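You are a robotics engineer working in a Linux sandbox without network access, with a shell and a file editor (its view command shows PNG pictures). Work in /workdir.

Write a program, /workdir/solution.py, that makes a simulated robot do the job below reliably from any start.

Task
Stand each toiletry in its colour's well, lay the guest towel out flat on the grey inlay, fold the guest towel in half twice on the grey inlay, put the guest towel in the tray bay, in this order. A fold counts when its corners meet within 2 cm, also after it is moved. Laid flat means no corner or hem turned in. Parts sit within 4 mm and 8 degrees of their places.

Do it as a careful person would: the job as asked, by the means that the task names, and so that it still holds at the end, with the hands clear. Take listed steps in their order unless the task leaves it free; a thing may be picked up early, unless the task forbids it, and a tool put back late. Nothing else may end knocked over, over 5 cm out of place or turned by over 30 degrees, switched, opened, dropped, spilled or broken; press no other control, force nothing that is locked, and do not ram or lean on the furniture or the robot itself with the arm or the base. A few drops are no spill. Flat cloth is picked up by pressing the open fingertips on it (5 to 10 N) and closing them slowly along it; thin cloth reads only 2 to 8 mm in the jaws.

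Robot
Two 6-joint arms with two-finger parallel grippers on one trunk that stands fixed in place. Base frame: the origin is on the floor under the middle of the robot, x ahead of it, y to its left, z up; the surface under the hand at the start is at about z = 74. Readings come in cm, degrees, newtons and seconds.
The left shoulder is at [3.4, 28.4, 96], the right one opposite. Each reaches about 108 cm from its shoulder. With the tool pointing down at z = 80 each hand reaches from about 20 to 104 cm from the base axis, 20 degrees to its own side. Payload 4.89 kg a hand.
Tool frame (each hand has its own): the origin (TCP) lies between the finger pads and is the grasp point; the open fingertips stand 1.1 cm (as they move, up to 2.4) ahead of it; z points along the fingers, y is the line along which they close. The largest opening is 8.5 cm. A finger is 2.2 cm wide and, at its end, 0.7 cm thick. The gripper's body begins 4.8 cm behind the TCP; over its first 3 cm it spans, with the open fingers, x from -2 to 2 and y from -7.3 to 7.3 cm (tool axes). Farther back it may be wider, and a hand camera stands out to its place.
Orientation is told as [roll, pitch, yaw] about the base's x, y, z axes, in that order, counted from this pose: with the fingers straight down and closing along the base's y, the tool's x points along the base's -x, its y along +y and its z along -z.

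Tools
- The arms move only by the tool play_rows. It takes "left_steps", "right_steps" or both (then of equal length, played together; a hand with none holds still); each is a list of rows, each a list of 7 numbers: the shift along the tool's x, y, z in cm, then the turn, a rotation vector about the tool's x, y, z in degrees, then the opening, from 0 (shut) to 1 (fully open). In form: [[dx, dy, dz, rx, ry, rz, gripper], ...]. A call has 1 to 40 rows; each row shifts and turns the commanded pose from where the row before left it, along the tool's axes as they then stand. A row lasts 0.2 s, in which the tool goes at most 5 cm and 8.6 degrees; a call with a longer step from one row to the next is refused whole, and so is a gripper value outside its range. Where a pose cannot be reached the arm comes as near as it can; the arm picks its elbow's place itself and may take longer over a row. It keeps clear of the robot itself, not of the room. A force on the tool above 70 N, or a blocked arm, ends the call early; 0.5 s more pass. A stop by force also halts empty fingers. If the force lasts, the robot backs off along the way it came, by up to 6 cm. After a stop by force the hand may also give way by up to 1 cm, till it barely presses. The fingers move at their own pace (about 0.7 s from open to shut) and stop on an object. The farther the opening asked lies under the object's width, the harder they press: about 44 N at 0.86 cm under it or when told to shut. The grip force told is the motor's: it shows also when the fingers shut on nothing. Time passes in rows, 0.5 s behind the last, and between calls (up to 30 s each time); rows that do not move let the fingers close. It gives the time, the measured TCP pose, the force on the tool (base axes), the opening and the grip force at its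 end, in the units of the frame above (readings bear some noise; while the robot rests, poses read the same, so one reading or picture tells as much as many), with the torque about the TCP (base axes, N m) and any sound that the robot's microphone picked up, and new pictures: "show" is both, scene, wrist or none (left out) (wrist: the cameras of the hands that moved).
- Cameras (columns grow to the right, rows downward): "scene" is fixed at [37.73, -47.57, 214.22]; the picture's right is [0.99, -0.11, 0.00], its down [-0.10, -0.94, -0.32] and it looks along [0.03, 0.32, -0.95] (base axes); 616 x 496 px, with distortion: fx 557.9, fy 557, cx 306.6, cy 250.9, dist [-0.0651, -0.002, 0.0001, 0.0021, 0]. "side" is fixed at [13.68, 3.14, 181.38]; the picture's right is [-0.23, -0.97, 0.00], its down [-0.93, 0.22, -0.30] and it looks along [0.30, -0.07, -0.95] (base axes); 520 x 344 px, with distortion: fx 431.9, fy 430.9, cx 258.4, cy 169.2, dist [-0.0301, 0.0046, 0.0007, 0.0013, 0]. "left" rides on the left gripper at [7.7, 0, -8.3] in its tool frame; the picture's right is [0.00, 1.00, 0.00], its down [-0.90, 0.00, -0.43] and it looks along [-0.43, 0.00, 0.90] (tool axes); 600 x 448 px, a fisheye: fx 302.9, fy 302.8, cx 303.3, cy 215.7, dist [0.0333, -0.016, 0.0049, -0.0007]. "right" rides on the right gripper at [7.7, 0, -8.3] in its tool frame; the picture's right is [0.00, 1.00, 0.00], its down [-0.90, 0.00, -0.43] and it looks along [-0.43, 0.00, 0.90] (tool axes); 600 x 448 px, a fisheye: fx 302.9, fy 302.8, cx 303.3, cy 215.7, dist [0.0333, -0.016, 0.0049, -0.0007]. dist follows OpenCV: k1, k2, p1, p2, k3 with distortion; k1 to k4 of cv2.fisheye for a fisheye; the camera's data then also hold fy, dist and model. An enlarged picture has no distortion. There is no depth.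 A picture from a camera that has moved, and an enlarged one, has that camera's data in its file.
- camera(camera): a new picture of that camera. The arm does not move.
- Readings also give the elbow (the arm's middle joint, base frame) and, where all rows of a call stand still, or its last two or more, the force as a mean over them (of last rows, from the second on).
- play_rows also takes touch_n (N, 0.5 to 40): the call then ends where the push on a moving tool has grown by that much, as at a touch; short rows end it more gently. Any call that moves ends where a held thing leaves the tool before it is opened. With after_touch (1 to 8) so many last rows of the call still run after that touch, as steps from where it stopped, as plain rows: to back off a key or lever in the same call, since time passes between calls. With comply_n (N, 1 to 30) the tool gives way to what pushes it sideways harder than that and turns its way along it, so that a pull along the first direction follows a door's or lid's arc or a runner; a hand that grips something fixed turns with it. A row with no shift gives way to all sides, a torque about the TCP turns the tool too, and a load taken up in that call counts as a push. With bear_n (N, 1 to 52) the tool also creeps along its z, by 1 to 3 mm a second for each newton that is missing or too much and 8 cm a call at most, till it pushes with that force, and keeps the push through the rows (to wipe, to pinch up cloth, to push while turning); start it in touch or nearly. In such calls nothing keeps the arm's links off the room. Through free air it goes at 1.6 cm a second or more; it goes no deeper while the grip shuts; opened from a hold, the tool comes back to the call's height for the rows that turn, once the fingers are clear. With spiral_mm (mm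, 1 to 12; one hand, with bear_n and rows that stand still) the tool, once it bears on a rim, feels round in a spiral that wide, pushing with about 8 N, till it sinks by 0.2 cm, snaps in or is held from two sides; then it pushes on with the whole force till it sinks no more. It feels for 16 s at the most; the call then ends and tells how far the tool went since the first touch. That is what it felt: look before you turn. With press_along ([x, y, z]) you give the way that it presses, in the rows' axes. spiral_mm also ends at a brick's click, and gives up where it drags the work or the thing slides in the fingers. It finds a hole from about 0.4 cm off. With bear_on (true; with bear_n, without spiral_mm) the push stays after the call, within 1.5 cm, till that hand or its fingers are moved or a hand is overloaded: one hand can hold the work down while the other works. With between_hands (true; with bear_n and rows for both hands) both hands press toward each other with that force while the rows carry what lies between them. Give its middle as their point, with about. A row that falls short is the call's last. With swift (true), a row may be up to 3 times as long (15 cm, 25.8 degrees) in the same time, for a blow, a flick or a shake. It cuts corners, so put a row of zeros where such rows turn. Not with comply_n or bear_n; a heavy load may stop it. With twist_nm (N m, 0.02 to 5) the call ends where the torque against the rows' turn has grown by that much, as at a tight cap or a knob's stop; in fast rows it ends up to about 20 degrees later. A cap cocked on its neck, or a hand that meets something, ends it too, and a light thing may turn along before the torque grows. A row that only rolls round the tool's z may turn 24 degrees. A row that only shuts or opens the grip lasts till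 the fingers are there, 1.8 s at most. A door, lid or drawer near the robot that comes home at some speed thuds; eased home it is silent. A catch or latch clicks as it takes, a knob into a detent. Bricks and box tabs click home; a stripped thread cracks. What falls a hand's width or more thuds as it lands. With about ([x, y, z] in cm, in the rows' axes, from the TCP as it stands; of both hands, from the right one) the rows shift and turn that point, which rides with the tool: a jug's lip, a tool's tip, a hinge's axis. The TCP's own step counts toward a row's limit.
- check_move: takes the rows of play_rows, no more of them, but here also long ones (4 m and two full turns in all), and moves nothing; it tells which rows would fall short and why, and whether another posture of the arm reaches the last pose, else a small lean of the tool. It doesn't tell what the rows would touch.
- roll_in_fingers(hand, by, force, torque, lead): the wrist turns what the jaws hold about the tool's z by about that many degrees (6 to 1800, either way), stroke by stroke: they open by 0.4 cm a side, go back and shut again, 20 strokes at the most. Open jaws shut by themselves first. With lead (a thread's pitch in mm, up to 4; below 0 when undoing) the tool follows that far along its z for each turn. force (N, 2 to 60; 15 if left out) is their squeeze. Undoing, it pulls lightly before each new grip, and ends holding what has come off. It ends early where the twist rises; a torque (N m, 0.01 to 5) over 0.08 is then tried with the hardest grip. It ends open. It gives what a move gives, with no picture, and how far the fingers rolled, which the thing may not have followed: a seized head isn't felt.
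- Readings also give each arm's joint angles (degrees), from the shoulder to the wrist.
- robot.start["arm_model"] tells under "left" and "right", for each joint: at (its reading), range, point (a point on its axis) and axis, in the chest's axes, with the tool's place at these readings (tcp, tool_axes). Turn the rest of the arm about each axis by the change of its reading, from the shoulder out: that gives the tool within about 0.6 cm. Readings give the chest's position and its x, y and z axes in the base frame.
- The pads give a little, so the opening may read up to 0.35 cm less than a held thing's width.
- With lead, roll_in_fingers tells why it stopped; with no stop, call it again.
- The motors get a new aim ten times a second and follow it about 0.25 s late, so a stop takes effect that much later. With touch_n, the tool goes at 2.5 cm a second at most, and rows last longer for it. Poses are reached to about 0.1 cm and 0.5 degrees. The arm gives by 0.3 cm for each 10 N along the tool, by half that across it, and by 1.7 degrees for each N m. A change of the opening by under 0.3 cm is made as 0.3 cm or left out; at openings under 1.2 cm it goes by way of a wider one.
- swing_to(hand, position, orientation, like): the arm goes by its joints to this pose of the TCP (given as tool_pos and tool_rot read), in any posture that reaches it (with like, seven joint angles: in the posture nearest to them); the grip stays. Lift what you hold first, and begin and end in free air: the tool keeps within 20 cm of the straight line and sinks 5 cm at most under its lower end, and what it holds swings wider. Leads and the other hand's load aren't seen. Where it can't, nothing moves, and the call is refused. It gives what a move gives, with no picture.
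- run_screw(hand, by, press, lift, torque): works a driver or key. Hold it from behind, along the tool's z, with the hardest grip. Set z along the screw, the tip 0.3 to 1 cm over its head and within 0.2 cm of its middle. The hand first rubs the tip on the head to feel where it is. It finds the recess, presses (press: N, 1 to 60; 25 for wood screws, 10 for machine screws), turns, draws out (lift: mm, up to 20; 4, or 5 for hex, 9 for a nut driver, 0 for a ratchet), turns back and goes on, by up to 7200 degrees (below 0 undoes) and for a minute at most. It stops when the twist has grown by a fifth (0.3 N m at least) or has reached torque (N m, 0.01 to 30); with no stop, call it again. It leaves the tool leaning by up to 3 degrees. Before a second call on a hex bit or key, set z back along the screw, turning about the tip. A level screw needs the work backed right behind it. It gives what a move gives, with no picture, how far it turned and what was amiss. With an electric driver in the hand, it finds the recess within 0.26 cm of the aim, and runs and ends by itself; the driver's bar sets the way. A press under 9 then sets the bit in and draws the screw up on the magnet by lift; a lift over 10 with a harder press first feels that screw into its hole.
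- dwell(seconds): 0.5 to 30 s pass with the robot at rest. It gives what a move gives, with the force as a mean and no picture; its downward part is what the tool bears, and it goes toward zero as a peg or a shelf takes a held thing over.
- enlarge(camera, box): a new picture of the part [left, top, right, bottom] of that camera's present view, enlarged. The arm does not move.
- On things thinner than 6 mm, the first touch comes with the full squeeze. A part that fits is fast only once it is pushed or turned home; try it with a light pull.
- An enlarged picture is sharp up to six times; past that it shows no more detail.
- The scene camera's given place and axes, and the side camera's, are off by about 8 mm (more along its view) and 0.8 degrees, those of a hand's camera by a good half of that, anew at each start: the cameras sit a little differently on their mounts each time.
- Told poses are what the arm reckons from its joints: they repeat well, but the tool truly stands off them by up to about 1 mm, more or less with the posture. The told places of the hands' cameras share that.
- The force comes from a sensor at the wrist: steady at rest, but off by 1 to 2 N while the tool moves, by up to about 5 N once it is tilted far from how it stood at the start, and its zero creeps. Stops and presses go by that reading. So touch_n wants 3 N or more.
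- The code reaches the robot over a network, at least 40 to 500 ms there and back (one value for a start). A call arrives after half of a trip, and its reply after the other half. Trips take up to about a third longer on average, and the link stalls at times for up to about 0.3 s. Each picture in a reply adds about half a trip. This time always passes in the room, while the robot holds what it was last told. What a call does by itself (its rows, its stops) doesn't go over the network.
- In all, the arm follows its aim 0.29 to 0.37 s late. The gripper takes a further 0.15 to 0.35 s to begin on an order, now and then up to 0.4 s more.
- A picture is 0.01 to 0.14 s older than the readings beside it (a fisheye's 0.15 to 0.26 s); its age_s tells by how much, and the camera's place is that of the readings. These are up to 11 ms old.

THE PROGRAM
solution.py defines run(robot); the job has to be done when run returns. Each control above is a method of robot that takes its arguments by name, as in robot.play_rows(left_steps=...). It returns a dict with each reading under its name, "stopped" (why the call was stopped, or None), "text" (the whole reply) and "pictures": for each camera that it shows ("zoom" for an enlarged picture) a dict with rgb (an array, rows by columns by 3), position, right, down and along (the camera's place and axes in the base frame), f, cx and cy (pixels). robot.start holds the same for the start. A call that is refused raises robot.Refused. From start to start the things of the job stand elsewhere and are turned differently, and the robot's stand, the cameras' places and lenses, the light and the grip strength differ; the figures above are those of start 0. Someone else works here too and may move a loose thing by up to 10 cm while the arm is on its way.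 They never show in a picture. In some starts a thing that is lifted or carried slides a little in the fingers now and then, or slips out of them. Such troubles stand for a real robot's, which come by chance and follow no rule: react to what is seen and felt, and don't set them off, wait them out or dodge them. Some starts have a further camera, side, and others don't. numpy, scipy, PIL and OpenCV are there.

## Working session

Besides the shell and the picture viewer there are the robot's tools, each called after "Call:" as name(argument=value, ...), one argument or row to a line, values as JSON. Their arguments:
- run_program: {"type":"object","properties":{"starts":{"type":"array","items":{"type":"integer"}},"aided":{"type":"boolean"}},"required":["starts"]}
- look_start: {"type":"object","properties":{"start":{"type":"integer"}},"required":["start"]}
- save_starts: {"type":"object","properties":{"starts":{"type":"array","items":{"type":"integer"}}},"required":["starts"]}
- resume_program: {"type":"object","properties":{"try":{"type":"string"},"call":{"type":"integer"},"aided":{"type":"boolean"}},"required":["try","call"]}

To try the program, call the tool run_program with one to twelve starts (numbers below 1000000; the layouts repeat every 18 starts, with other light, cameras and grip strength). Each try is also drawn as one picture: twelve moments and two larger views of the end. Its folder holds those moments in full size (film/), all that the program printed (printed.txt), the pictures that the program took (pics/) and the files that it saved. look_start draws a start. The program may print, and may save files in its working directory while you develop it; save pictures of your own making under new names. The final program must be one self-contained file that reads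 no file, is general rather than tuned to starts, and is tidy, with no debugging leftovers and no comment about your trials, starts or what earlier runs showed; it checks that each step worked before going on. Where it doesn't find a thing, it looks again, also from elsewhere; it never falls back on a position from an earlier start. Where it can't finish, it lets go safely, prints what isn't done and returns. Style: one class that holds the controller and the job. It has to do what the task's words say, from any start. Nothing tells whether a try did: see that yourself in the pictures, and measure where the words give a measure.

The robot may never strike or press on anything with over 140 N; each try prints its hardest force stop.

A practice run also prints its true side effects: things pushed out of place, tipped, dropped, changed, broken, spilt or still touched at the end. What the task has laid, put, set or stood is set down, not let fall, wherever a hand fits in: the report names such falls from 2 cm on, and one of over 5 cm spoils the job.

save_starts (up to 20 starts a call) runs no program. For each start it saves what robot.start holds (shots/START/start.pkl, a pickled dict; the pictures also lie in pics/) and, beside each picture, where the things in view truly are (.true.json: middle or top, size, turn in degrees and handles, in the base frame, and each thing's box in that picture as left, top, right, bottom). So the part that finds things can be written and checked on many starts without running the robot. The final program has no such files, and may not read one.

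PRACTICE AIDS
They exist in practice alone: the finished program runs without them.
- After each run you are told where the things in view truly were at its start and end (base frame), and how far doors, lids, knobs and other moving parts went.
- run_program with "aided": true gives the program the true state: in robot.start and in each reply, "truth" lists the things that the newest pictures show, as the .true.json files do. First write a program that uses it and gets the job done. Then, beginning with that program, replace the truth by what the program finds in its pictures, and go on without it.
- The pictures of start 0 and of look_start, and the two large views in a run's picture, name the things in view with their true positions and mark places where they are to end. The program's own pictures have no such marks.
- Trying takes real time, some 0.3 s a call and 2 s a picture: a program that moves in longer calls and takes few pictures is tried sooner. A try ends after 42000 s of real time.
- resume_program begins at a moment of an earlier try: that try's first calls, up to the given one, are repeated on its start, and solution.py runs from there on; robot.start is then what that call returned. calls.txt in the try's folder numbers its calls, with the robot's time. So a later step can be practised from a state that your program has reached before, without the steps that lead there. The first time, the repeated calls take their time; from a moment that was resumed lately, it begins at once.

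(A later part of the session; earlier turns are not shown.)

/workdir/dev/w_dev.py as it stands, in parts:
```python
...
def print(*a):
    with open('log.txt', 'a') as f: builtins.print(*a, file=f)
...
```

```bash
cd /workdir; cat > dev/t_051.py <<'E'
import numpy as np
C={150:[[71.3,-27.7,75.6],[71.3,-27.9,75.0],[71.6,-27.8,77.1],[70.4,-26.8,76.1]],
154:[[65.7,-31.1,74.9],[65.5,-31.1,75.5],[65.5,-30.9,76.1],[65.6,-32.3,77.6]],
155:[[65.7,-35.8,75.4],[65.4,-36.0,74.9],[65.5,-36.4,76.9],[65.2,-35.1,76.3]],
156:[[70.0,-35.9,75.5],[70.3,-35.6,74.9],[70.6,-36.8,76.9],[70.2,-35.4,76.2]],
157:[[65.3,-36.1,76.6],[65.5,-35.0,76.0],[65.4,-35.7,75.4],[65.1,-36.1,74.9]],
159:[[69.7,-36.2,74.9],[69.9,-35.2,75.5],[70.3,-35.2,76.1],[69.9,-36.2,77.7]],
161:[[64.7,-30.1,75.3],[64.9,-30.8,74.9],[64.1,-31.1,76.7],[64.0,-29.8,76.2]],
165:[[70.0,-26.1,76.8],[70.4,-25.0,76.0],[70.5,-26.0,75.5],[69.9,-26.3,74.9]],
168:[[69.3,-24.9,75.4],[70.0,-25.2,74.9],[69.6,-26.1,76.8],[69.6,-25.3,76.3]],
183:[[70.2,-26.7,76.7],[70.4,-25.2,76.5],[71.1,-25.6,75.4],[70.3,-25.7,74.9]],
186:[[71.6,-27.0,74.9],[71.3,-26.9,75.5],[72.0,-26.6,76.2],[71.6,-27.7,77.5]]}
B={150:([61,-37.4,-2],[73,-46.4,68,-46.2,63.2,-46,58.2,-45.9,53.2,-45.6,48.3,-45.5]),
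154:([55,-41.4,0],[67.2,-49.8,62.3,-49.8,57.3,-49.9,52.5,-50,47.5,-49.9,42.7,-49.9]),
155:([55,-46.5,0],[67.2,-55,62.3,-55,57.3,-55,52.5,-55,47.6,-55.1,42.7,-55]),
156:([60,-46.5,0],[72.2,-55,67.3,-55,62.5,-55,57.6,-55,52.7,-55,47.8,-54.9]),
157:([55,-46.5,0],[67.2,-54.9,62.3,-54.9,57.4,-55,52.5,-55,47.7,-54.9,42.7,-54.9]),
159:([59.9,-46.4,0],[72,-54.9,67.1,-54.8,62.2,-54.7,57.4,-54.8,52.4,-54.8,47.5,-54.7]),
161:([55,-41.6,0],[67.3,-50.2,62.4,-50.2,57.5,-50.2,52.6,-50.1,47.7,-50.1,42.7,-50]),
165:([59.9,-36.4,0],[72.1,-44.9,67.2,-44.9,62.4,-45,57.4,-44.9,52.5,-44.9,47.6,-44.8]),
168:([60,-36.5,0],[72.3,-45.1,67.3,-45.1,62.5,-45.1,57.5,-45,52.7,-45,47.8,-45]),
183:([60,-36.5,0],[72.2,-45,67.4,-45,62.5,-45,57.6,-45,52.7,-45,47.9,-45]),
186:([60,-36.5,0],[72.2,-45,67.2,-45,62.3,-44.9,57.5,-45,52.5,-44.9,47.7,-44.9])}
for s,c in C.items():
    c=np.array(c); d=c[:,None]-c; t,b=B[s]; W=(4.9*(2.5-np.arange(6))-8.5j)*np.exp(1j*np.radians(t[2]))+t[0]+1j*t[1]
    print(s,'corner gap: level %.2f, 3D %.2f'%(np.linalg.norm(d[...,:2],axis=-1).max(),np.linalg.norm(d,axis=-1).max()),'bottles off %.1f mm'%(10*abs(np.reshape(b,(6,2))@[1,1j]-W).max()))
E
python dev/t_051.py; sed -n 22,60p runs/051_start158/calls.txt | tr '\n' ';'; python - <<'E'
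import glob,re,cv2,numpy as np
fs=sorted(glob.glob('/workdir/runs/051_start158/pics/*_left.png'),key=lambda f:int(re.findall(r'(\d+)_left',f)[0]))[5:17]
T=[]
for f in fs:
    im=cv2.resize(cv2.imread(f),None,fx=.62,fy=.62,interpolation=cv2.INTER_AREA); cv2.putText(im,f.split('/')[-1][:-4],(3,14),0,.5,(0,0,255),1); T.append(im)
cv2.imwrite('/workdir/view/a.jpg',np.vstack([np.hstack(T[i:i+4]) for i in range(0,12,4)]))
T=[]
for r in sorted(glob.glob('/workdir/runs/051_*')):
    im=cv2.resize(cv2.imread(r+'/film.png')[600:,680:1240],None,fx=.68,fy=.68,interpolation=cv2.INTER_AREA); cv2.putText(im,r[-3:],(3,18),0,.6,(0,0,255),2); T.append(im)
cv2.imwrite('/workdir/view/b.jpg',np.vstack([np.hstack(T[i:i+4]) for i in range(0,12,4)]))
E
```

```text
150 corner gap: level 1.56, 3D 2.12 bottles off 1.6 mm
154 corner gap: level 1.40, 3D 2.96 bottles off 1.5 mm
155 corner gap: level 1.33, 3D 2.04 bottles off 1.5 mm
156 corner gap: level 1.46, 3D 2.35 bottles off 1.1 mm
157 corner gap: level 1.17, 3D 1.71 bottles off 1.1 mm
159 corner gap: level 1.17, 3D 2.81 bottles off 2.5 mm
161 corner gap: level 1.35, 3D 1.99 bottles off 1.1 mm
165 corner gap: level 1.39, 3D 1.91 bottles off 1.1 mm
168 corner gap: level 1.24, 3D 2.14 bottles off 1.1 mm
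183 corner gap: level 1.51, 3D 2.06 bottles off 1.5 mm
186 corner gap: level 1.17, 3D 2.69 bottles off 1.8 mm
22 28.5 s camera;23 37.1 s play_rows;24 37.1 s camera;25 38.7 s play_rows;26 39.9 s play_rows;27 42.4 s play_rows;28 44.3 s play_rows;29 45.5 s play_rows;30 47.5 s play_rows;31 52.7 s play_rows;32 52.8 s camera;33 53.0 s camera;34 56.2 s play_rows;35 56.2 s camera;36 56.5 s camera;37 61.0 s play_rows;38 61.1 s camera;39 70.2 s play_rows;40 70.3 s camera;41 70.5 s camera;42 76.2 s play_rows;43 79.8 s play_rows;44 79.8 s camera;45 84.5 s play_rows;46 84.6 s camera;47 84.8 s camera;48 88.0 s play_rows;49 88.1 s camera;50 88.3 s camera;51 92.9 s play_rows;52 93.0 s camera;53 101.8 s play_rows;54 101.9 s camera;55 102.2 s camera;56 107.5 s play_rows;57 107.6 s camera;58 107.8 s camera;59 113.8 s play_rows;60 113.9 s camera;
```

View /workdir/view/a.jpg

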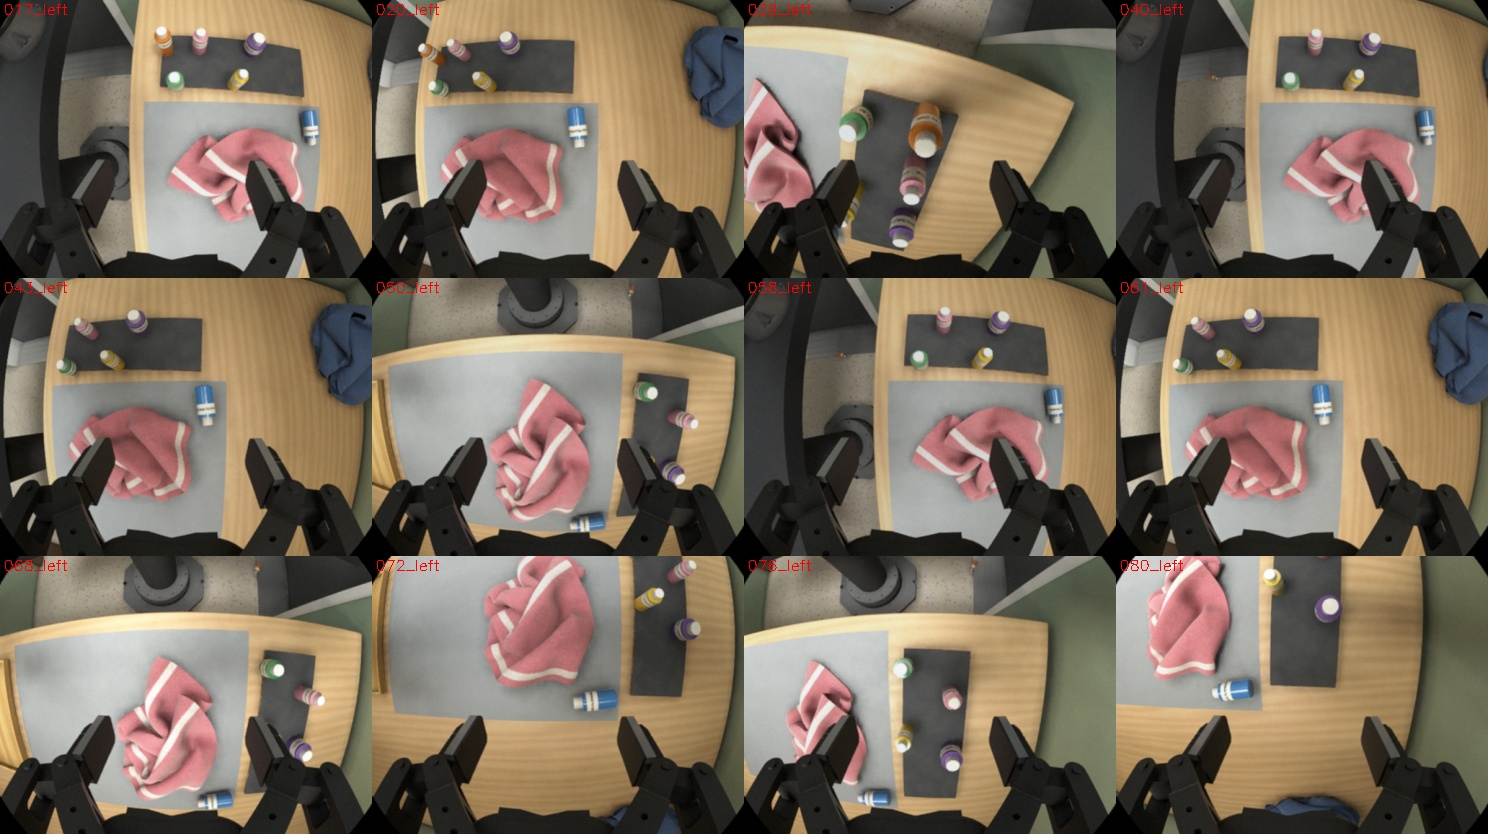

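View /workdir/view/b.jpg

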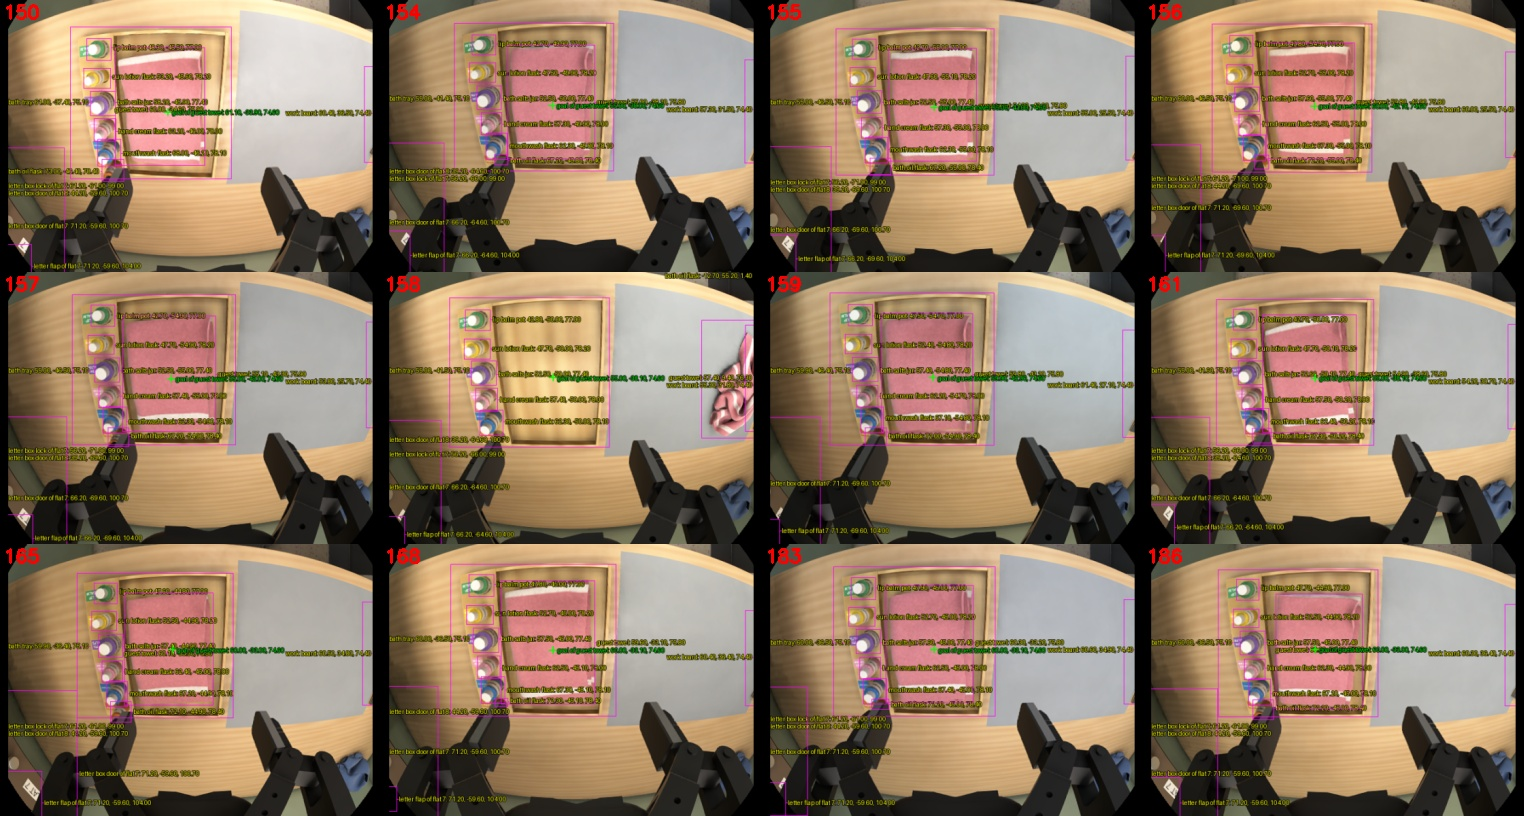

